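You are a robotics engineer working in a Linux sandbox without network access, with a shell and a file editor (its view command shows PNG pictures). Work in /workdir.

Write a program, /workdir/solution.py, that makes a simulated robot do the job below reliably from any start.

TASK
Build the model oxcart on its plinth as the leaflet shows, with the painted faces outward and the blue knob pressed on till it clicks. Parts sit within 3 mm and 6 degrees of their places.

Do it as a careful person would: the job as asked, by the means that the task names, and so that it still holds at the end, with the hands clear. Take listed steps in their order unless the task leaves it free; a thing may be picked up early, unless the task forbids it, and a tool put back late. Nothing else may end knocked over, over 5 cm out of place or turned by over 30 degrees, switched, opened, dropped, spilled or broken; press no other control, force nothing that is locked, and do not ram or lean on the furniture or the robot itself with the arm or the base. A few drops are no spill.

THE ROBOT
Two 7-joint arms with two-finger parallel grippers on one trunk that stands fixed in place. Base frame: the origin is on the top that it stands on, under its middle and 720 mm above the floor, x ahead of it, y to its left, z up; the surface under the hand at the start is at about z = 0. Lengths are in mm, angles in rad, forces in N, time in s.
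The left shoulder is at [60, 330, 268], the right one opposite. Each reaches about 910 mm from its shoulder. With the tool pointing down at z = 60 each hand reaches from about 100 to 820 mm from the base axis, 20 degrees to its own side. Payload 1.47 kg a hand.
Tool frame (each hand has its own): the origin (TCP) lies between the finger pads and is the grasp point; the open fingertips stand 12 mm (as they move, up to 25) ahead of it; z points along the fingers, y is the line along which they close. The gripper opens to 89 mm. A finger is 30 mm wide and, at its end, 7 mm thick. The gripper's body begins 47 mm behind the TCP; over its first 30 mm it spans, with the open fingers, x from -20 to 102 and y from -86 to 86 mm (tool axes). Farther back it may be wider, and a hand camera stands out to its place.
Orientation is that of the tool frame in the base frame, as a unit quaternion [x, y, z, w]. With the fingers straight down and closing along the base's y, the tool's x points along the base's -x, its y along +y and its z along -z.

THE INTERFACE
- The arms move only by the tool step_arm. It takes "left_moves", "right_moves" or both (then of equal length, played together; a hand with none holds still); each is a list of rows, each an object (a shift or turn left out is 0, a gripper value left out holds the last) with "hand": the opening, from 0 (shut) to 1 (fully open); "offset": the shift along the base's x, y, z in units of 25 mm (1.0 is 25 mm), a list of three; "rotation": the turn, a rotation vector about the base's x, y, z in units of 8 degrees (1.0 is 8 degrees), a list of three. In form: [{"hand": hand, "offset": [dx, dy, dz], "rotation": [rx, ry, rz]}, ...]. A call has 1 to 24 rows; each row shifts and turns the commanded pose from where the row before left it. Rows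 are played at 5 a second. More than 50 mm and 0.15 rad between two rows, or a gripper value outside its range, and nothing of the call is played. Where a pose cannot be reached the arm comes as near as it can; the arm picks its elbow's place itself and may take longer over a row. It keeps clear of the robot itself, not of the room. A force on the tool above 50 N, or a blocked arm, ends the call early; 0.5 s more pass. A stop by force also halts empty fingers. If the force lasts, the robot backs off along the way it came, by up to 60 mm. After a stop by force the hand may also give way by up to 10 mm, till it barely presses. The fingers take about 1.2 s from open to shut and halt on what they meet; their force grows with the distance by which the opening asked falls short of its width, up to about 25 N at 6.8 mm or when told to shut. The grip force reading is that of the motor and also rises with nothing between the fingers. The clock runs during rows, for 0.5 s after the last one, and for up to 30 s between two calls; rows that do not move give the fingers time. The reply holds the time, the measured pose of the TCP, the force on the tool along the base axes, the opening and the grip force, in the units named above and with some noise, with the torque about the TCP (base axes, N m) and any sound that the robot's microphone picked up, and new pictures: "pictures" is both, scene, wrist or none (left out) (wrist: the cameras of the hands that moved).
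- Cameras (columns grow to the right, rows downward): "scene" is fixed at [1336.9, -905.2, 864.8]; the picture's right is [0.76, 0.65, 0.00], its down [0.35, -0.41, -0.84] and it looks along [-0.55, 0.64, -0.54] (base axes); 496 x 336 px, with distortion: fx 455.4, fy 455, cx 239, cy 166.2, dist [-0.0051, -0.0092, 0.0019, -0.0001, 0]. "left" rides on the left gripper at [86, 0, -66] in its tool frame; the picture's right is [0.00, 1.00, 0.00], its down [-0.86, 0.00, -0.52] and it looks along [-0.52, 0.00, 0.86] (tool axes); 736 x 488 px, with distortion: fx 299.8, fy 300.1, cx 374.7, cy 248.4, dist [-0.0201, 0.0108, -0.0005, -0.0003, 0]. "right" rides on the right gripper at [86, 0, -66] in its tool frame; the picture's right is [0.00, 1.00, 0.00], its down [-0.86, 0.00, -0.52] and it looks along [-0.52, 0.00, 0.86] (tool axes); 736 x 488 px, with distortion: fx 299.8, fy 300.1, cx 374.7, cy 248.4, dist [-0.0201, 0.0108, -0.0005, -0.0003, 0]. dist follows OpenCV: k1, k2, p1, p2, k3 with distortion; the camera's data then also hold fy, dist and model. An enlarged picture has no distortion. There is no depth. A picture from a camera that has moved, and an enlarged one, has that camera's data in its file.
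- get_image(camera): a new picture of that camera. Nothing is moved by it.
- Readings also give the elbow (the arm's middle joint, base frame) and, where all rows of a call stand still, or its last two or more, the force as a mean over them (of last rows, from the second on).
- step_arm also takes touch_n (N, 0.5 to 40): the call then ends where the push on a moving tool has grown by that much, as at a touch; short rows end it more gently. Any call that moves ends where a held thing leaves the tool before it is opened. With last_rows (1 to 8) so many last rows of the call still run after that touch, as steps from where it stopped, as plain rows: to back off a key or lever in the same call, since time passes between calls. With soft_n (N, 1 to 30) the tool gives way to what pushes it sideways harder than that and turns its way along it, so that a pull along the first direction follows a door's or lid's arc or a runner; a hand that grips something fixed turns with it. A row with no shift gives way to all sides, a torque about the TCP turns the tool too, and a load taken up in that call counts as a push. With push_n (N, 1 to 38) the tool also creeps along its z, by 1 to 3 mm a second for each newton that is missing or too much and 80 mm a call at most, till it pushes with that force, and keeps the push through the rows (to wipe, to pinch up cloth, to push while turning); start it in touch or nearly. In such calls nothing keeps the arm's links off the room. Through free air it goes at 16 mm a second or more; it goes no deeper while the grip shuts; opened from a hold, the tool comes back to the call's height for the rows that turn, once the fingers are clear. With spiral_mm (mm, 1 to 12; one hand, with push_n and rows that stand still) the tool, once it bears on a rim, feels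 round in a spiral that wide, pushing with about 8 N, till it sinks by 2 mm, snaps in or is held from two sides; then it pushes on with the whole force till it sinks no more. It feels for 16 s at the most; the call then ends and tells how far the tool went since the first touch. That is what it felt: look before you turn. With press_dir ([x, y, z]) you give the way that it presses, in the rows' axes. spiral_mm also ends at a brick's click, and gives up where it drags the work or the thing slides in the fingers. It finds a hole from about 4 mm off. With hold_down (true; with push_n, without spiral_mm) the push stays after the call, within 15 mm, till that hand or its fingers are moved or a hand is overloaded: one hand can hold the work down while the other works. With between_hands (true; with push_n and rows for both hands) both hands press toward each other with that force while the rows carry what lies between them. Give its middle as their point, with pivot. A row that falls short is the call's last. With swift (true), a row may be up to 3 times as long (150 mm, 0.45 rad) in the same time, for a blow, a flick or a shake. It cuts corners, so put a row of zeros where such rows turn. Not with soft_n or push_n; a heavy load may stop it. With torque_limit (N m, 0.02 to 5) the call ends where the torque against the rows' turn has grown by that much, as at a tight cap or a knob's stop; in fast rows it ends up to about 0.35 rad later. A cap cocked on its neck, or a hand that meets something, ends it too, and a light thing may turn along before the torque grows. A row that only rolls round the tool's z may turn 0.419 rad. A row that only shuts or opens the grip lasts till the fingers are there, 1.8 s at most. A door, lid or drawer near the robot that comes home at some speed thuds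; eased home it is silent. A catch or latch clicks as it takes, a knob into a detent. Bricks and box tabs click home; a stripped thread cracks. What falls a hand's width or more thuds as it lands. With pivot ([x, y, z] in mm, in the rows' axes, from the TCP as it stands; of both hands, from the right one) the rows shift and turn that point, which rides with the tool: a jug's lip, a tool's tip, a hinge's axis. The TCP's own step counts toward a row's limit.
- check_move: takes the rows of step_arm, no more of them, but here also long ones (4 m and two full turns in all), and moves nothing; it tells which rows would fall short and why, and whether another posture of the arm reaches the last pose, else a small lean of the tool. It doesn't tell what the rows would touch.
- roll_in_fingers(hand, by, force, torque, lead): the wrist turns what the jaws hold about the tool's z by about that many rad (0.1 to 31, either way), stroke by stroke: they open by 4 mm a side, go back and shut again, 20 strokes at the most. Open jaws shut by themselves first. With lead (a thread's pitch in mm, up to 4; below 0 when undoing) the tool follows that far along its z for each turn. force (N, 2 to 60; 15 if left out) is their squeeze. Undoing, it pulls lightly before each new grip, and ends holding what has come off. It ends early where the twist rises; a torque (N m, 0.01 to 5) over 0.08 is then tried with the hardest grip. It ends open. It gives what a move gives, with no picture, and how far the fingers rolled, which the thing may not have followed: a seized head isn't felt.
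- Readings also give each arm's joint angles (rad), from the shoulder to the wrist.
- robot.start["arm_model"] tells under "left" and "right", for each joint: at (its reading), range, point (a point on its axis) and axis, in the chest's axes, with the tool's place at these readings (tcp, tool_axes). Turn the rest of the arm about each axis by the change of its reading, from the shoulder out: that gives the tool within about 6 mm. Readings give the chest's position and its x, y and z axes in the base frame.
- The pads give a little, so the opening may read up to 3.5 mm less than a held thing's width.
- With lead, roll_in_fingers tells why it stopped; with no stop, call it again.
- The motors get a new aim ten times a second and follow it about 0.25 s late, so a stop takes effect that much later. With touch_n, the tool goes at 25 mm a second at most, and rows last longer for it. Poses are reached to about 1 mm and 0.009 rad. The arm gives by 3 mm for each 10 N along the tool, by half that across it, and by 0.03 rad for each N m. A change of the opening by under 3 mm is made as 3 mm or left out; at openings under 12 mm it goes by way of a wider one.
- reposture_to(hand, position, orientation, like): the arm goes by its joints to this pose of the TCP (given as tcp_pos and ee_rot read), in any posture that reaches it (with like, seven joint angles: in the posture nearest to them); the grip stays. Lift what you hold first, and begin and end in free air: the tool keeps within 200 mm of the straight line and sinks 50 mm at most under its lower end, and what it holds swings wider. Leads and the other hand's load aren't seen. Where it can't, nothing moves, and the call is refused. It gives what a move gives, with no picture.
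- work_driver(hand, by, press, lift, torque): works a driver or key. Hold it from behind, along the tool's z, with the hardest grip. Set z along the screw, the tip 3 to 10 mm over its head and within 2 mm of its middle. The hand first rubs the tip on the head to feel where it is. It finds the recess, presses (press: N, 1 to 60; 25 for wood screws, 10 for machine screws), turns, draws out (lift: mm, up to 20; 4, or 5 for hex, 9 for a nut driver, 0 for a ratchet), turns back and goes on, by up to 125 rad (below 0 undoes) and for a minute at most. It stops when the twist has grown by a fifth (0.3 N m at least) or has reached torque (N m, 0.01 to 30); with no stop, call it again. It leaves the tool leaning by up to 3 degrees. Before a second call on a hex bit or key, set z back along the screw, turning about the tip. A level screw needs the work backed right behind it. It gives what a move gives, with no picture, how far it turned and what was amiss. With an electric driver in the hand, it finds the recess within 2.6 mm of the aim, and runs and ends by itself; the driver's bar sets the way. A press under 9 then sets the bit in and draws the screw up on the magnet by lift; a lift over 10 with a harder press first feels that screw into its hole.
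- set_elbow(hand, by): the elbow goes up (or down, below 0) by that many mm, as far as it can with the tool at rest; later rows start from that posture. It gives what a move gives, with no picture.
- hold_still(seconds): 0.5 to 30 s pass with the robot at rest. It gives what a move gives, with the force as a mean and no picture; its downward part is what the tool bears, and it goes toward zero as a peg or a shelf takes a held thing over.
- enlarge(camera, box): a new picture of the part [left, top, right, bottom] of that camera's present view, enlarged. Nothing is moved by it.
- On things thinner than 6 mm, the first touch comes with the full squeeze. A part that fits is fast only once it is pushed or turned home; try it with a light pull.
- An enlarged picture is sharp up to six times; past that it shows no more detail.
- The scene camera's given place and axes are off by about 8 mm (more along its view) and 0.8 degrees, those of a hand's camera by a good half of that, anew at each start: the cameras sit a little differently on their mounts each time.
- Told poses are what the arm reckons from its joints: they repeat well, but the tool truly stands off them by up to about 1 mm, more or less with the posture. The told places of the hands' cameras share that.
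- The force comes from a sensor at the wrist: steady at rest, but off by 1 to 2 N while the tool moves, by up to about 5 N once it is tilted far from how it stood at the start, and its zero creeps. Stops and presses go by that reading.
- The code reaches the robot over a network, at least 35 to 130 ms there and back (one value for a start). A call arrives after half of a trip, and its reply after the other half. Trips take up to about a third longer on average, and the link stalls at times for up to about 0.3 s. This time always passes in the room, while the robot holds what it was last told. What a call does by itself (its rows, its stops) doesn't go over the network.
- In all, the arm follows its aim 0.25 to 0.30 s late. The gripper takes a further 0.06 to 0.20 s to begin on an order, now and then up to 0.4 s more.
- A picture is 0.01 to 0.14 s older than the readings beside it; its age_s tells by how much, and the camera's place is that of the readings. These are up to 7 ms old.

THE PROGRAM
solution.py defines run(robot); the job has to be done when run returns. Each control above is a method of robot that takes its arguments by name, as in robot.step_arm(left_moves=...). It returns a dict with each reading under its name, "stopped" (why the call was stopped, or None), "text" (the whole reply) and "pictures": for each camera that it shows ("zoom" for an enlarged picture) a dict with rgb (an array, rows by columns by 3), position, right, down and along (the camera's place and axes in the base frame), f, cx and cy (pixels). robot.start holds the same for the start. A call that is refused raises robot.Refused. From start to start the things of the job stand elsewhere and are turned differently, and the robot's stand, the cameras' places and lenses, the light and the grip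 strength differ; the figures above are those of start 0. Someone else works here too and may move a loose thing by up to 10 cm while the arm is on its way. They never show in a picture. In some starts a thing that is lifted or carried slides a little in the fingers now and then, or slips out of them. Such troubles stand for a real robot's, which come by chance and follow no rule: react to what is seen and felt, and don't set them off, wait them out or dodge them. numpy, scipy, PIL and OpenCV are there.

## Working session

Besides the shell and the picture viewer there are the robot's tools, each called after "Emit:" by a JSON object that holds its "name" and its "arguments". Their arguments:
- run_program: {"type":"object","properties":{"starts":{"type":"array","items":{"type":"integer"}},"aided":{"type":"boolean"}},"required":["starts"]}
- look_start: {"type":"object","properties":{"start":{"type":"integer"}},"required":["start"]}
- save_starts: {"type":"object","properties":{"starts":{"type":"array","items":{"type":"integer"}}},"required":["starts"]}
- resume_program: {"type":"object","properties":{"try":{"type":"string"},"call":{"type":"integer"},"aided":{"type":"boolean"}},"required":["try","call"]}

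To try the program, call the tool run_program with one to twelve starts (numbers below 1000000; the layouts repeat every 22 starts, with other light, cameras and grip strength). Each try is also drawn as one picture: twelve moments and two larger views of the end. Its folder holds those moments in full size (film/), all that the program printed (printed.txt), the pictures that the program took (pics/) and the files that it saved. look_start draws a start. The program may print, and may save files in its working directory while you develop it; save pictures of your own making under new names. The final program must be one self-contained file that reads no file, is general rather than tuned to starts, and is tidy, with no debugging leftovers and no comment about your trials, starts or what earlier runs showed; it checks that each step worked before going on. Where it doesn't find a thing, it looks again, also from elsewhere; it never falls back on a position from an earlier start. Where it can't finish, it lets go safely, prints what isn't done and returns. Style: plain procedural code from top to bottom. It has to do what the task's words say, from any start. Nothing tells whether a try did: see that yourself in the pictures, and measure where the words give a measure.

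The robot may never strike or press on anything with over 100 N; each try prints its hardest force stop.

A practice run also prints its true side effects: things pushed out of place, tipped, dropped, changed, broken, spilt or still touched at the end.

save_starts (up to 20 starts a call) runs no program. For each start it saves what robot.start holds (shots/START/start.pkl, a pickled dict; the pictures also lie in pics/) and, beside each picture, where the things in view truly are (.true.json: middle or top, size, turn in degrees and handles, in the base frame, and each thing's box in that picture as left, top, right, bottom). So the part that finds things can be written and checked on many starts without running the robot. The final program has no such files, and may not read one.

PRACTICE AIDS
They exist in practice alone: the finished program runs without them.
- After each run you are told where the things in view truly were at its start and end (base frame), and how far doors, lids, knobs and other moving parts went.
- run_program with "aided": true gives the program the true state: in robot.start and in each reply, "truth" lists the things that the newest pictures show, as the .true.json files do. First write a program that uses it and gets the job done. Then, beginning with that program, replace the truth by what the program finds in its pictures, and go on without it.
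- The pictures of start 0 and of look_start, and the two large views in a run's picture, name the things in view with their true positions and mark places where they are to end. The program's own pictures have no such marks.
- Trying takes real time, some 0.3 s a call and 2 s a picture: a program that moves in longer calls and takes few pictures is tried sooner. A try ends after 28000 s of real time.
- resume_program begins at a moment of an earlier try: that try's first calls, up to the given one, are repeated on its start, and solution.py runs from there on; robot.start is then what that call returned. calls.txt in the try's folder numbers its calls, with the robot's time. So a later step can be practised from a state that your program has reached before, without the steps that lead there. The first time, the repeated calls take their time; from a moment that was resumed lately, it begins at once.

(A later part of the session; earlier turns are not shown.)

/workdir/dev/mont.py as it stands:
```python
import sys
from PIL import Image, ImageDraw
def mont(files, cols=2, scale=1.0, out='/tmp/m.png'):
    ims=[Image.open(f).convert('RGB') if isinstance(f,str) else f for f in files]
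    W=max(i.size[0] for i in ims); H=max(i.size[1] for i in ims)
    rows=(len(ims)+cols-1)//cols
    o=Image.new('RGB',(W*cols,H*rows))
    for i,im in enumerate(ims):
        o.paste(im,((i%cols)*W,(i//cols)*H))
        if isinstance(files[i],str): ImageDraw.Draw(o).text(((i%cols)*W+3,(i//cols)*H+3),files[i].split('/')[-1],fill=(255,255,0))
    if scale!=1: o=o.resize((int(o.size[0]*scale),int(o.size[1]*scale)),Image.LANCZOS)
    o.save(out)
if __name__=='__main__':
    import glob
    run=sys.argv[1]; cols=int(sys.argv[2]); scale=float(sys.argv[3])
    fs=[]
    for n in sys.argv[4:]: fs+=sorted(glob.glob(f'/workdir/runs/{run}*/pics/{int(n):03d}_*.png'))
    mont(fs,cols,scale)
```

```bash
cd /workdir; cat dev/geo.py; cat dev/parts0.py
```

```text
"""dev: parametric part models and joint fit of dimensions"""
import numpy as np, cv2
from scipy.spatial import ConvexHull
from scipy.spatial.transform import Rotation as Rot
def box(x0,x1,y0,y1,z0,z1,paint):
    return (np.array([[x,y,z] for x in (x0,x1) for y in (y0,y1) for z in (z0,z1)],float),paint)
def lathe(axis,c,prof,paint,n=24):
    a=np.arange(n)*2*np.pi/n
    P=np.concatenate([np.c_[r*np.cos(a),r*np.sin(a),np.full(n,h)] for h,r in prof])
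    return (np.roll(P,(axis+1)%3,axis=1)+np.array(c,float),paint)
def hole(axis,c,r): return lathe(axis,c,[(-.06,r),(.06,r)],'hole',20)
def peg(x,y,z0,z1,r,ch,paint='wood'):
    s=np.sign(z1-z0); return lathe(2,(x,y,0),[(z0,r),(z1-s*ch,r),(z1,r-ch)],paint,20)
def prism(poly,x0,x1,paint):
    return (np.array([[x,y,z] for y,z in poly for x in (x0,x1)],float),paint)
def build(solids,gap=2.0):
    out=dict(planes=[],paint=[p for _,p in solids]); I=[];N1=[];N2=[];Tt=[];off=0;sid=[]
    for k,(V,paint) in enumerate(solids):
        H=ConvexHull(V); E=H.equations
        out['planes'].append(E[np.unique(E.round(4),axis=0,return_index=True)[1]])
        for f in range(len(E)):
            for j,g in enumerate(H.neighbors[f]):
                if g>f and E[f,:3]@E[g,:3]<0.99999:
                    a,b=np.delete(H.simplices[f],j); L=np.linalg.norm(V[a]-V[b])
                    if L<0.3: continue
                    n=max(1,int(round(L/gap)))
                    for t in (np.arange(n)+.5)/n: I.append((a+off,b+off)); Tt.append(t); N1.append(E[f,:3]); N2.append(E[g,:3]); sid.append(k)
        off+=len(V)
    out.update(I=np.array(I),t=np.array(Tt)[:,None],n1=np.array(N1),n2=np.array(N2),sid=np.array(sid))
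    V=np.concatenate([v for v,_ in solids]); out['V']=V
    out['P']=pts(out,V); d=V[out['I'][:,1]]-V[out['I'][:,0]]; out['T']=d/np.linalg.norm(d,axis=1)[:,None]
    return out
def pts(m,V): return V[m['I'][:,0]]*(1-m['t'])+V[m['I'][:,1]]*m['t']
def hidden(m,T,P,eye):
    Q=(P-T[:3,3])@T[:3,:3]; e=(eye-T[:3,3])@T[:3,:3]
    d=e-Q; d/=np.linalg.norm(d,axis=1)[:,None]; hid=np.zeros(len(P),bool)
    for pl,paint in zip(m['planes'],m['paint']):
        if paint=='hole': continue
        a=Q@pl[:,:3].T+pl[:,3]+0.12; b=d@pl[:,:3].T
        with np.errstate(divide='ignore',invalid='ignore'): t=-a/b
        lo=np.where(b<0,t,0).max(1); hi=np.where(b>=0,t,1e9).min(1)
        hid|=np.maximum(lo,0.2)<hi
    return hid
def seen(m,T,eye):
    e=(eye-T[:3,3])@T[:3,:3]-m['P']; e/=np.linalg.norm(e,axis=1)[:,None]
    a=(e*m['n1']).sum(1); b=(e*m['n2']).sum(1)
    sil=(a>0)!=(b>0); crease=(a>0.1)&(b>0.1)&((m['n1']*m['n2']).sum(1)<0.8)
    ish=np.array([p=='hole' for p in m['paint']])[m['sid']]
    return np.flatnonzero(sil|(crease&~ish)),sil
def pose(x,y,z,yaw=0,rv=(0,0,0)):
    T=np.eye(4); T[:3,:3]=Rot.from_euler('z',yaw,degrees=True).as_matrix()@Rot.from_rotvec(rv).as_matrix(); T[:3,3]=x,y,z; return T
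def exp6(d):
    T=np.eye(4); T[:3,:3]=Rot.from_rotvec(np.array(d[3:])/1000).as_matrix(); T[:3,3]=d[:3]; return T
def project(K,C,P):
    c=(P-C[:3,3])@C[:3,:3]; return c[:,:2]/c[:,2:]*[K[0,0],K[1,1]]+K[:2,2],c[:,2]
def search(img,uv,n,k):
    s=np.arange(-k-1,k+1.01,0.5); t=n[:,::-1]*[1,-1]; prof=0
    for o in (-1.5,0,1.5):
        g=(uv+o*t)[:,None]+s[None,:,None]*n[:,None]
        prof=prof+cv2.remap(img,g[...,0].astype(np.float32),g[...,1].astype(np.float32),cv2.INTER_LINEAR)/3
    G=np.linalg.norm(prof[:,2:]-prof[:,:-2],axis=2)/(prof[:,1:-1].mean(2)+40); s=s[1:-1]
    pk=(G[:,1:-1]>=G[:,2:])&(G[:,1:-1]>G[:,:-2])
    sc=np.where(pk,np.minimum(G[:,1:-1],0.15)*np.exp(-.5*(s[1:-1]/(k*.6))**2),0); j=sc.argmax(1)+1; i=np.arange(len(j))
    a,b,c=G[i,j-1],G[i,j],G[i,j+1]
    return s[j]+.5*.5*(a-c)/np.minimum(a-2*b+c,-1e-6), np.where(sc.max(1)>0,np.clip((b-0.02)/0.1,0,1),0)
from geo import *
D=dict(
 plinth=dict(L=130,W=100,h=12,bx=-18,bl=11,bw=24,bz=60,py=16,pr=4,pz=73,pc=1.5,qx=100,ql=6,qw=11,qz=62),
 chassis=dict(a=11,b=54,z=11,ar=8,ae=99,ac=1.5,hy=16,hr=4.5,py=30,pr=4,pz=22,pc=1.2,ly=87,lr=2.8,tw=7.5,t0=-5,t1=11,te=188,kx=178,kr=4,kz=36),
 wheel=dict(R=55.5,t=6,ir=13,ih=11,orr=13,oh=13,br=8.6),
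 pin=dict(r=2.5,s=19,c0=2,R=6.5,c1=2.5,H=41,rt=4,rb=4),
 floor=dict(L=75,W=52,h=10,hx=62,hy=44.5,hr=3.8,my=30,mr=4.2),
 side=dict(L=52,t=3,h=52,pe=72,pw=5,ph=57,rd=11,r0=58,r1=66,rh=57,gx=62,gr=3.5,gz=70,gc=1.2,bz=-9.5),
 gate=dict(L=39,t=3,h=57),
 bar=dict(L=54,W=8,h=12,hy=44.5,hr=3.8),
 knob=dict(r=9,h=15,H=20,rt=4),
)
def plinth(L,W,h,bx,bl,bw,bz,py,pr,pz,pc,qx,ql,qw,qz):
    return [box(-L,L,-W,W,0,h,'dark'),box(bx-bl,bx+bl,-bw,bw,h,bz,'dark'),box(qx-ql,qx+ql,-qw,qw,h,qz,'dark')]+[peg(bx,s*py,bz,pz,pr,pc) for s in (1,-1)]
def chassis(a,b,z,ar,ae,ac,hy,hr,py,pr,pz,pc,ly,lr,tw,t0,t1,te,kx,kr,kz):
    o=[box(-a,a,-b,b,-z,z,'red'),box(a,te,-tw,tw,t0,t1,'red'),peg(kx,0,t1,kz,kr,pc)]
    for s in (1,-1): o+=[lathe(1,(0,0,0),[(s*b,ar),(s*(ae-ac),ar),(s*ae,ar-ac)],'wood'),hole(2,(0,s*hy,z),hr),peg(0,s*py,z,pz,pr,pc),hole(2,(0,s*ly,ar),lr)]
    return o
def wheel(R,t,ir,ih,orr,oh,br):
    return [lathe(1,(0,0,0),[(-t,R),(t,R)],'black',72),lathe(1,(0,0,0),[(-ih,ir),(-t,ir)],'red'),lathe(1,(0,0,0),[(t,orr),(oh,orr)],'yellow'),hole(1,(0,oh,0),br),hole(1,(0,-ih,0),br)]
def pin(r,s,c0,R,c1,H,rt,rb):
    return [lathe(2,(0,0,0),[(0,r),(s,r)],'brass',16),lathe(2,(0,0,0),[(s,rb),(s+c0,R),(H-c1,R),(H,rt)],'brass')]
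def floor(L,W,h,hx,hy,hr,my,mr):
    return [box(-L,L,-W,W,0,h,'wood')]+[hole(2,(a*hx,b*hy,h),hr) for a in (1,-1) for b in (1,-1)]+[hole(2,(0,b*my,h),mr) for b in (1,-1)]
def side(L,t,h,pe,pw,ph,rd,r0,r1,rh,gx,gr,gz,gc,bz):
    o=[box(-L,L,-t,t,0,h,'red')]
    for s in (1,-1): o+=[box(s*L,s*pe,-pw,pw,0,ph,'blue'),box(s*L,s*r0,-rd,-pw,0,rh,'blue'),box(s*r1,s*pe,-rd,-pw,0,rh,'blue'),peg(s*gx,0,ph,gz,gr,gc)]
    return o
def gate(L,t,h): return [box(-L,L,-t,t,0,h,'red')]
def bar(L,W,h,hy,hr): return [box(-W,W,-L,L,0,h,'yellow')]+[hole(2,(0,b*hy,h),hr) for b in (1,-1)]
def knob(r,h,H,rt): return [lathe(2,(0,0,0),[(0,r),(h,r),(H,rt)],'blue')]
```

```bash
cd /workdir; cat dev/fitdim.py; cat dev/e3.py; cat dev/truth.py; python3 dev/truth.py
```

```text
import pickle,sys,os
from geo import *
import parts0
from ba import load
from PIL import Image
from mont import mont
import scipy.sparse as sp
np.set_printoptions(precision=2, suppress=True, linewidth=180)
RUN=os.environ.get('RUN','004'); ST=f'/workdir/dev/st{RUN}.pkl'
def getviews():
    V=[v for v in load('004') if v['i']<95 and not 21<=v['i']<=24] if RUN=='004' else [v for v in load(RUN) if v['i']>0]
    for v in V:
        K=v['K'].copy(); K[:2,2]-=.5; v['K']=K
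        im=cv2.undistort(v['rgb'],K,v['dist']) if not v['zoom'] else v['rgb']
        v['und']=im; v['img']=cv2.GaussianBlur(im.astype(np.float32),(0,0),0.8)
        C=np.eye(4); C[:3,:3]=v['R']; C[:3,3]=v['p']; v['C0']=C
    g=-1
    for v in V:
        if not v['zoom']: g+=1
        v['g']=g
    return V,g+1
V,NG=getviews()
if os.path.exists(ST): st=pickle.load(open(ST,'rb'))
else:
  st=dict(D=parts0.D,cal=dict(right=np.array([1.8,-3.5,1.5,4,-7,-12.2]),left=np.array([-2.8,-4.4,0,-2.3,-5,-3])),dv=np.zeros((NG,6)),
   objs=[['plinth',pose(472,-18,0,-2)],['chassis',pose(399.5,-292,27,2)],['wheel',pose(513,-372,63,182)],['wheel',pose(507,-203,63,2)],['pin',pose(664,-118,0)],['pin',pose(678,-12,0)],
   ['floor',pose(447,161,16,0)],['side',pose(450,265,20,180)],['side',pose(450,316,20,0)],['gate',pose(414,363,8)],['gate',pose(514,364,8)],['bar',pose(561,186,8)],['bar',pose(603,186,8)],['knob',pose(488,-525,0)]])
def cam(v,cal=None,dv=None):
    return v['C0']@exp6(st['cal'][v['hand']] if cal is None else cal)@exp6(st['dv'][v['g']] if dv is None else dv)
def models(): return {k:build(getattr(parts0,k)(**d)) for k,d in st['D'].items()}
FING=build([box(-15,15,s*44,s*60,-40,13,'f') for s in (1,-1)]+[box(-20,20,s*44,s*90,-100,-25,'f') for s in (1,-1)])
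def samples(v,M):
    C=cam(v); out=[]; H,W=v['img'].shape[:2]
    Tt=np.eye(4); Tt[:3,3],Tt[:3,:3]=v['tool']
    for oi,(name,T) in enumerate(st['objs']):
        m=M[name]; idx,sil=seen(m,T,C[:3,3]); P=m['P'][idx]@T[:3,:3].T+T[:3,3]
        uv,z=project(v['K'],C,P); ok=(z>30)&(uv>4).all(1)&(uv[:,0]<W-4)&(uv[:,1]<H-4)&(v['K'][0,0]/z>1.2)
        idx,P=idx[ok],P[ok]
        if len(idx)<5: continue
        hid=hidden(FING,Tt,P,C[:3,3])
        for n2,T2 in st['objs']:
            if np.linalg.norm(T2[:3,3]-T[:3,3])<280: hid|=hidden(M[n2],T2,P,C[:3,3])
        idx,P=idx[~hid],P[~hid]
        if len(idx)<5: continue
        uv,z=project(v['K'],C,P); t=project(v['K'],C,P+0.1*m['T'][idx]@T[:3,:3].T)[0]-uv
        t/=np.linalg.norm(t,axis=1)[:,None]+1e-12
        out.append((oi,idx,uv,t[:,::-1]*[1,-1],z))
    return out
def overlay(ids,cols=2,scale=1):
    M=models(); ims=[]
    for i in ids:
        v=[w for w in V if w['i']==i][0]; im=v['und'].copy()
        for oi,idx,uv,n,z in samples(v,M):
            for p in uv: cv2.circle(im,tuple((p*16).round().astype(int)),12,(0,255,255),-1,cv2.LINE_AA,4)
        cv2.putText(im,str(i),(3,15),0,0.5,(255,255,0)); ims.append(Image.fromarray(im))
    mont(ims,cols,scale)
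def step(rad,freeD=(),sv=(0.3,0.6),freecal=True,fixz=True):
    M=models(); col={}; n=0
    def alloc(k,m):
        nonlocal n; col[k]=n; n+=m
    for h in ('left','right'): alloc(h,6)
    for g in range(NG): alloc(('g',g),6)
    for oi in range(len(st['objs'])): alloc(('o',oi),6)
    dP={}
    for name in freeD:
        d=st['D'][name]; alloc(name,len(d)); dP[name]=[]
        for k in d:
            V2=np.concatenate([a for a,_ in getattr(parts0,name)(**dict(d,**{k:d[k]+0.01}))]); dP[name].append((pts(M[name],V2)-M[name]['P'])/0.01)
    A=np.zeros((n,n)); b=np.zeros(n); rs=[]; per={}
    for v in V:
        C=cam(v); f=v['K'][0,0]
        for oi,idx,uv,nn,z in samples(v,M):
            name,T=st['objs'][oi]; m=M[name]; pxmm=f/z.mean(); k=max(2,rad*pxmm)
            s,w=search(v['img'],uv,nn,k)
            Q=m['P'][idx]; P=Q@T[:3,:3].T+T[:3,3]; c=(P-C[:3,3])@C[:3,:3]
            gc=np.c_[nn*f/c[:,2:],-(nn*c[:,:2]).sum(1)*f/c[:,2]**2]; gw=gc@C[:3,:3].T; go=gw@T[:3,:3]
            Jc=-np.c_[gc,np.cross(c,gc)/1000]; Jo=np.c_[gw,np.cross(P-T[:3,3],gw)/1000]
            cols=[np.arange(6)+col[v['hand']],np.arange(6)+col['g',v['g']],np.arange(6)+col['o',oi]]; J=[Jc,Jc,Jo]
            if name in dP: cols.append(np.arange(len(dP[name]))+col[name]); J.append(np.stack([(go*d[idx]).sum(1) for d in dP[name]],1))
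            J=np.hstack(J); cols=np.concatenate(cols); w=w/(1+(s/(k*0.25))**2)/4
            A[np.ix_(cols,cols)]+=J.T@(J*w[:,None]); b[cols]+=J.T@(w*s); per.setdefault(name,[]).append(np.abs(s[w>0.02])/pxmm)
    for g in range(NG):
        i=np.arange(6)+col['g',g]; w=1/np.array([sv[0]]*3+[sv[1]]*3)**2; A[i,i]+=w; b[i]-=w*st['dv'][g]
    for h in ('left','right'):
        i=np.arange(6)+col[h]; A[i,i]+=0.01 if freecal else 1e9
    for oi,(name,T) in enumerate(st['objs']):
        i=np.arange(6)+col['o',oi]; A[i,i]+=np.array([.01,.01,1e6 if fixz and name in('plinth','pin','bar','gate','knob','floor') else .01,*([1e6,1e6] if name not in ('wheel','side','gate','chassis') else [1e-3,1e6 if name=='wheel' else 1e-3]),1e6 if name in('pin','knob') else 1e-4])
    for name in freeD:
        i=np.arange(len(dP[name]))+col[name]; A[i,i]+=1
    x=np.linalg.solve(A,b)
    for h in ('left','right'): st['cal'][h]=st['cal'][h]+x[col[h]:col[h]+6]
    for g in range(NG): st['dv'][g]+=x[col['g',g]:col['g',g]+6]
    for oi,o in enumerate(st['objs']):
        d=x[col['o',oi]:col['o',oi]+6]; T=o[1].copy(); T[:3,3]+=d[:3]; T[:3,:3]=Rot.from_rotvec(d[3:]/1000).as_matrix()@T[:3,:3]; o[1]=T
    for name in freeD:
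        for j,k in enumerate(st['D'][name]): st['D'][name][k]+=x[col[name]+j]
    print(rad,{k:round(float(np.median(np.concatenate(a))),2) for k,a in per.items()},st['cal']['right'],st['cal']['left'])
def report():
    for k,d in st['D'].items(): print(k,{a:round(float(b),2) for a,b in d.items()})
    for n,T in st['objs']: print(n,T[:3,3],Rot.from_matrix(T[:3,:3]).as_euler('ZYX',degrees=True))
    print(st['dv'])
def save(): pickle.dump(st,open(ST,'wb'))

def ortho(i,o,ex,ey,xr,yr,s=6,step=10):
    import ortho as O
    v=[w for w in V if w['i']==i][0]; C=cam(v); O.V[i]=dict(v,rgb=v['und'],dist=np.zeros(5),pc=C[:3,3],Rc=C[:3,:3]); return O.ortho(i,o,ex,ey,xr,yr,s,step)
def bp(i,uv,z):
    v=[w for w in V if w['i']==i][0]; C=cam(v); d=C[:3,:3]@np.linalg.solve(v['K'],[uv[0],uv[1],1]); return C[:3,3]+d*(z-C[2,3])/d[2]
def run(robot):
    init(robot)
    repo('right', [400, -400, 330], down(-90))
    for yaw, pitch in [(20, 10), (90, 0), (200, 0), (270, -15)]:
        if rview('left', [670, 167, 10], 250, yaw, pitch): robot.hold_still(seconds=1); snap('left'); zoom('left', [685, 167, 10], 2.5)
    for yaw, pitch in [(30, 10), (90, 0), (180, -10), (270, -15)]:
        if rview('left', [626, 399, 23], 220, yaw, pitch): robot.hold_still(seconds=1); snap('left'); zoom('left', [626, 399, 23], 3)
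    for yaw, pitch in [(100, -30), (180, -35), (270, -15)]:
        if rview('left', [356, 410, 37], 250, yaw, pitch): robot.hold_still(seconds=1); snap('left'); zoom('left', [356, 410, 37], 3)
    for yaw, pitch in [(90, -40), (180, -35), (130, -35), (90, 25), (270, -15)]:
        if rview('left', [400, 124, 20], 280, yaw, pitch): robot.hold_still(seconds=1); snap('left'); zoom('left', [400, 124, 20], 2.5);  zoom('left', [350, 90, 20], 6)
    repo('left', [480, 0, 200], down(90))
    h = 'left'
    for i in range(4):
        upd(robot.hold_still(seconds=0.5)); print(S['clock'], pose(h)[0])
    for d in ([0.3,0,0],[0.3,0,0],[0,0.3,0],[0,-0.6,0],[0,0,-1],[0,0,-1],[0,0,0],[0,0,0],[0,0,0],[5,0,0],[-5,0,0],[0,0,-30],[0,0,0],[0,0,0],[0,30,0],[0,0,0],[0,0,0]):
        p0 = pose(h)[0]
        upd(robot.step_arm(left_moves=[dict(offset=list(np.array(d) / 25))])); p1 = pose(h)[0]
        upd(robot.hold_still(seconds=0.5)); p2 = pose(h)[0]
        upd(robot.hold_still(seconds=1)); p3 = pose(h)[0]
        print(d, p1 - p0, p2 - p0, p3 - p0, p3, S['left_ft_force'], S['left_ee_rot'])
    save()
import json,glob,pickle,numpy as np
def truth(i):
    T={}
    for f in glob.glob(f'/workdir/shots/{i}/pics/*.true.json'):
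        for t in json.load(open(f))['things']:
            T[(t['name'],tuple(t['centre']))]=t
    return [T[k] for k in sorted(T)]
if __name__=='__main__':
  for i in range(20):
    s=pickle.load(open(f'/workdir/shots/{i}/start.pkl','rb'))
    print('==',i,s['left_tcp_pos'],s['right_tcp_pos'],s['chest position'],[round(s['pictures'][c]['f']) for c in ('scene','left','right')], s['pictures']['scene']['position'])
    line=''
    for t in truth(i):
        c=t['centre']
        line+=f"{t['name'].split()[-1]}({c[0]:.0f},{c[1]:.0f},{c[2]:.0f},y{t['yaw']:.0f}"+(f",T{t['tilt']}" if t['tilt'] not in (0,) and 'wheel' not in t['name'] else '')+") "
    print(line)
== 0 [416.2, 263.2, 321.9] [460.8, -41.6, 342.2] [-0.2, -0.2, 268.2] [455, 300, 300] [1336.9 -905.2  864.8]
linchpin(664,-118,21,y-145) linchpin(678,-12,21,y-22) floor(447,161,21,y90) plinth(472,-18,37,y88) yoke(648,186,20,y90) sack(454,473,37,y-59) sack(603,411,40,y-154,T13) side(450,268,50,y-90) side(450,313,50,y90) gate(414,363,37,y-180) gate(514,364,37,y-180) wheel(507,-202,63,y2) wheel(513,-373,63,y-178) chassis(488,-289,40,y92) bar(561,186,14,y90) bar(603,186,14,y90) 
== 1 [340.3, 193.7, 338.2] [441.5, -137.5, 292.7] [-0.1, -0.1, 268.0] [351, 300, 300] [920.7 690.1 767.8]
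linchpin(652,-228,29,y-172) linchpin(654,-14,21,y-42) floor(437,130,21,y90) plinth(490,-78,37,y92) yoke(652,184,20,y-93) sack(257,363,37,y76) sack(451,398,37,y-169) side(440,238,50,y-90) side(440,282,50,y90) gate(405,333,37,y180) gate(505,333,37,y180) wheel(493,-441,63,y176) wheel(505,-270,63,y-4) chassis(477,-354,40,y86) bar(321,264,6,y82) bar(670,411,6,y-69) 
== 2 [384.1, 258.1, 348.5] [460.7, -47.1, 261.6] [-0.1, -0.1, 268.0] [414, 300, 300] [ 886.4 -817.5 1261.1]
linchpin(534,-498,21,y126) linchpin(641,-414,29,y-101) floor(426,125,21,y87) plinth(482,-70,37,y90) yoke(323,420,12,y16) sack(599,432,37,y118) sack(625,75,45,y-93) side(434,233,50,y-93) side(436,277,50,y87) gate(404,330,37,y177) gate(504,325,37,y177) wheel(496,-437,63,y177) wheel(506,-267,63,y-3) chassis(479,-351,40,y87) bar(541,145,14,y87) bar(648,187,14,y79) 
== 3 [392.9, 244.5, 292.0] [440.7, -142.1, 279.6] [-0.1, 0.1, 268.0] [359, 300, 300] [1121.7 -676.6  734.6]
linchpin(576,-463,29,y-163) linchpin(632,-518,21,y-53) floor(428,123,21,y89) plinth(512,-65,37,y-90) yoke(497,432,12,y-11) sack(644,234,45,y177) sack(666,382,37,y-29) side(433,231,50,y-91) side(434,275,50,y89) gate(400,327,37,y179) gate(500,325,37,y179) wheel(486,-244,63,y1) wheel(488,-415,63,y-179) chassis(465,-330,40,y91) bar(542,146,14,y89) bar(584,145,14,y89) 
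== 4 [499.2, 380.9, 301.4] [387.0, -60.6, 338.5] [0.1, -0.1, 268.1] [322, 300, 300] [ 926.6 -728.7  846.1]
linchpin(620,-469,21,y-67) linchpin(702,-374,21,y-11) floor(437,180,21,y90) plinth(490,-15,37,y90) yoke(689,339,12,y100) sack(302,448,37,y171) sack(534,457,37,y92) side(440,288,50,y-90) side(440,332,50,y90) gate(405,383,37,y-180) gate(505,383,37,y-180) wheel(507,-356,63,y180) wheel(508,-185,63,y0) chassis(485,-271,40,y90) bar(325,86,6,y82) bar(682,161,6,y91) 
== 5 [401.7, 229.5, 336.2] [426.6, -178.8, 279.8] [0.0, -0.1, 267.9] [455, 300, 300] [1211.4  671.3 1147.2]
linchpin(401,-189,21,y-135) linchpin(592,-498,21,y-155) floor(437,130,21,y90) plinth(469,-59,37,y92) yoke(659,-44,12,y-76) sack(556,430,37,y-81) sack(632,350,45,y7) side(440,238,50,y-90) side(440,282,50,y90) gate(405,333,37,y180) gate(505,333,37,y180) wheel(508,-431,63,y180) wheel(508,-260,63,y0) chassis(485,-345,40,y90) bar(551,155,14,y90) bar(593,155,14,y90) 
== 6 [399.0, 234.5, 313.8] [440.0, -145.2, 288.1] [0.0, -0.0, 268.0] [360, 300, 300] [1035.9 -558.8  898.4]
linchpin(687,-317,21,y50) linchpin(691,-122,21,y-95) floor(437,130,21,y90) plinth(461,-70,37,y92) yoke(675,65,12,y76) sack(505,422,37,y52) sack(558,264,45,y92) side(440,238,50,y-90) side(440,282,50,y90) gate(405,333,37,y180) gate(505,333,37,y180) wheel(508,-259,63,y0) wheel(509,-430,63,y-180) chassis(486,-344,40,y90) bar(551,155,14,y90) bar(694,307,6,y-94) 
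== 7 [357.5, 294.1, 322.8] [390.1, -33.7, 297.8] [-0.1, 0.1, 268.0] [415, 300, 300] [1141.7 -525.1  823. ]
linchpin(493,-150,9,y169,T98) linchpin(694,-25,21,y-52) floor(437,180,21,y90) plinth(476,-12,37,y84) yoke(640,243,20,y8) sack(319,389,37,y-168) sack(685,345,37,y-162) side(440,288,50,y-90) side(440,332,50,y90) gate(405,383,37,y180) gate(505,383,37,y180) wheel(504,-390,63,y175) wheel(519,-220,63,y-5) chassis(490,-303,40,y85) bar(375,462,6,y-166) bar(536,450,6,y-18) 
== 8 [412.7, 339.5, 267.2] [461.7, -36.4, 358.5] [-0.1, -0.1, 267.9] [410, 300, 300] [1183.6 -597.9  764.5]
linchpin(498,-493,21,y67) linchpin(621,-240,29,y-67) floor(425,112,21,y89) plinth(486,-81,37,y90) yoke(457,414,12,y-30) sack(636,256,45,y-129) sack(656,433,37,y84) side(431,220,50,y-91) side(432,264,50,y89) gate(398,316,37,y179) gate(498,313,37,y179) wheel(485,-434,63,y177) wheel(494,-263,63,y-3) chassis(467,-348,40,y87) bar(540,134,14,y89) bar(607,130,14,y63) 
== 9 [460.9, 199.2, 281.3] [439.3, -146.5, 271.2] [0.0, 0.1, 268.0] [455, 300, 300] [ 1229.4 -1211.8  1312. ]
linchpin(490,-518,21,y104) linchpin(685,-211,21,y-34) floor(422,124,21,y88) plinth(470,-89,37,y90) yoke(685,167,8,y105,T90) sack(356,410,37,y32) sack(626,399,23,y2,T90) side(429,232,50,y-92) side(430,276,50,y88) gate(397,328,37,y178) gate(497,325,37,y178) wheel(508,-431,63,y180) wheel(508,-260,63,y0) chassis(485,-345,40,y90) bar(579,144,14,y88) bar(626,266,14,y6) 
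== 10 [426.2, 322.3, 269.8] [458.6, -60.0, 263.2] [-0.1, 0.1, 268.0] [332, 300, 300] [ 884.9 -550.1  889.5]
linchpin(651,-90,21,y-96) linchpin(679,-171,21,y109) floor(437,130,21,y90) plinth(477,-85,37,y91) yoke(588,437,12,y171) sack(455,433,37,y-57) sack(651,155,45,y-14) side(440,238,50,y-90) side(440,282,50,y90) gate(405,333,37,y-180) gate(505,333,37,y-180) wheel(506,-440,63,y177) wheel(516,-269,63,y-3) chassis(489,-353,40,y87) bar(551,155,14,y90) bar(646,61,6,y-178) 
== 11 [422.0, 190.7, 276.4] [439.9, -143.6, 273.9] [-0.1, 0.0, 268.0] [270, 300, 300] [ 887.7 -541.7 1024.9]
linchpin(470,-503,21,y50) linchpin(661,-500,21,y29) floor(437,130,21,y90) plinth(476,-54,37,y85) yoke(640,121,20,y-150) sack(306,285,37,y176) sack(651,424,37,y-54) side(440,238,50,y-90) side(440,282,50,y90) gate(405,333,37,y180) gate(505,333,37,y180) wheel(508,-431,63,y180) wheel(508,-260,63,y0) chassis(485,-345,40,y90) bar(350,412,6,y-34) bar(506,427,6,y-30) 
== 12 [452.5, 309.3, 257.2] [389.7, -37.9, 283.3] [0.1, -0.1, 268.1] [403, 300, 300] [1147.5  460.1  786.2]
linchpin(663,-456,21,y-79) linchpin(690,-86,21,y-91) floor(432,177,21,y91) plinth(475,-26,37,y89) yoke(652,212,20,y80) sack(560,320,45,y91) sack(636,405,45,y62) side(432,330,50,y91) side(433,285,50,y-89) gate(397,380,37,y-179) gate(497,381,37,y-179) wheel(508,-381,63,y180) wheel(508,-210,63,y0) chassis(485,-295,40,y90) bar(550,155,14,y95) bar(588,205,14,y91) 
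== 13 [409.7, 215.6, 325.0] [445.0, -125.3, 245.5] [0.0, 0.0, 267.9] [403, 300, 300] [999.3 447.8 961.1]
linchpin(613,-324,29,y-31) linchpin(668,-128,21,y-9) floor(443,178,21,y90) plinth(468,-18,37,y-89) yoke(668,13,12,y109) sack(564,481,37,y61) sack(639,234,45,y-89) side(447,285,50,y-90) side(447,330,50,y90) gate(413,381,37,y180) gate(513,380,37,y180) wheel(490,-399,63,y174) wheel(507,-229,63,y-6) chassis(476,-312,40,y84) bar(461,469,6,y53) bar(580,178,14,y97) 
== 14 [413.2, 208.6, 278.8] [381.0, -90.6, 352.6] [0.0, 0.1, 268.2] [391, 300, 300] [ 955.2 -625.   782.8]
linchpin(456,-509,21,y-2) linchpin(509,-211,29,y-90) floor(437,130,21,y90) plinth(479,-61,37,y85) yoke(670,189,19,y59,T9) sack(248,330,37,y-111) sack(572,184,45,y64) side(440,238,50,y-90) side(440,282,50,y90) gate(405,333,37,y180) gate(505,333,37,y-180) wheel(514,-251,63,y1) wheel(517,-422,63,y-179) chassis(493,-337,40,y91) bar(558,408,6,y27) bar(641,333,14,y-176) 
== 15 [390.6, 347.8, 318.7] [461.2, -38.3, 338.1] [-0.0, -0.1, 268.0] [302, 300, 300] [ 921.9 -599.6  901.7]
linchpin(329,-134,21,y86) linchpin(692,-279,21,y-150) floor(437,180,21,y90) plinth(485,3,37,y92) yoke(611,242,20,y-103) sack(290,335,37,y-108) sack(646,462,37,y74) side(440,288,50,y-90) side(440,332,50,y90) gate(405,383,37,y180) gate(505,383,37,y180) wheel(508,-381,63,y180) wheel(508,-210,63,y0) chassis(485,-295,40,y90) bar(551,205,14,y90) bar(680,140,6,y-88) 
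== 16 [408.7, 217.4, 263.6] [426.3, -180.7, 302.6] [0.1, 0.1, 267.9] [337, 300, 300] [824.2 764.1 774. ]
linchpin(622,-525,21,y-5) linchpin(688,-317,21,y-30) floor(437,130,21,y90) plinth(480,-66,37,y86) yoke(638,155,20,y90) sack(307,411,37,y-179) sack(659,407,37,y-173) side(440,238,50,y-90) side(440,282,50,y90) gate(405,333,37,y180) gate(505,333,37,y180) wheel(503,-430,63,y178) wheel(508,-260,63,y-2) chassis(483,-344,40,y88) bar(551,155,14,y90) bar(592,343,14,y80) 
== 17 [414.1, 206.6, 308.6] [445.6, -124.1, 280.5] [0.0, 0.2, 268.1] [294, 300, 300] [1044.9 -431.7  942.9]
linchpin(351,-142,21,y-177) linchpin(640,-426,29,y-31) floor(437,180,21,y90) plinth(490,-15,37,y90) yoke(655,141,20,y100) sack(438,472,37,y-145) sack(637,319,45,y-155) side(440,288,50,y-90) side(440,332,50,y90) gate(405,383,37,y180) gate(505,383,37,y180) wheel(503,-385,63,y179) wheel(505,-214,63,y-1) chassis(482,-299,40,y89) bar(549,163,14,y-93) bar(674,-21,6,y-79) 
== 18 [376.1, 269.4, 333.0] [390.6, -28.5, 321.8] [0.3, 0.0, 268.0] [402, 300, 300] [906.4 756.9 751.4]
linchpin(448,-175,29,y176) linchpin(509,-184,29,y-99) floor(437,180,21,y90) plinth(492,-24,37,y90) yoke(489,469,12,y-45) sack(632,296,45,y96) sack(636,210,45,y-166) side(440,288,50,y-90) side(440,332,50,y90) gate(405,383,37,y180) gate(505,383,37,y180) wheel(494,-398,63,y172) wheel(518,-229,63,y-8) chassis(484,-311,40,y82) bar(551,205,14,y90) bar(643,133,14,y153) 
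== 19 [409.1, 299.0, 278.0] [452.5, -96.1, 255.7] [0.0, -0.0, 268.0] [392, 300, 300] [1056.5 -591.8  668.7]
linchpin(597,-148,9,y-18,T68) linchpin(675,32,21,y-157) floor(437,180,21,y90) plinth(477,-12,37,y94) yoke(697,179,12,y-87) sack(493,473,37,y-106) sack(587,488,37,y-159) side(440,288,50,y-90) side(440,332,50,y90) gate(405,383,37,y180) gate(505,383,37,y180) wheel(499,-219,63,y2) wheel(506,-390,63,y-178) chassis(480,-306,40,y92) bar(552,166,14,y81) bar(644,222,14,y77) 
```

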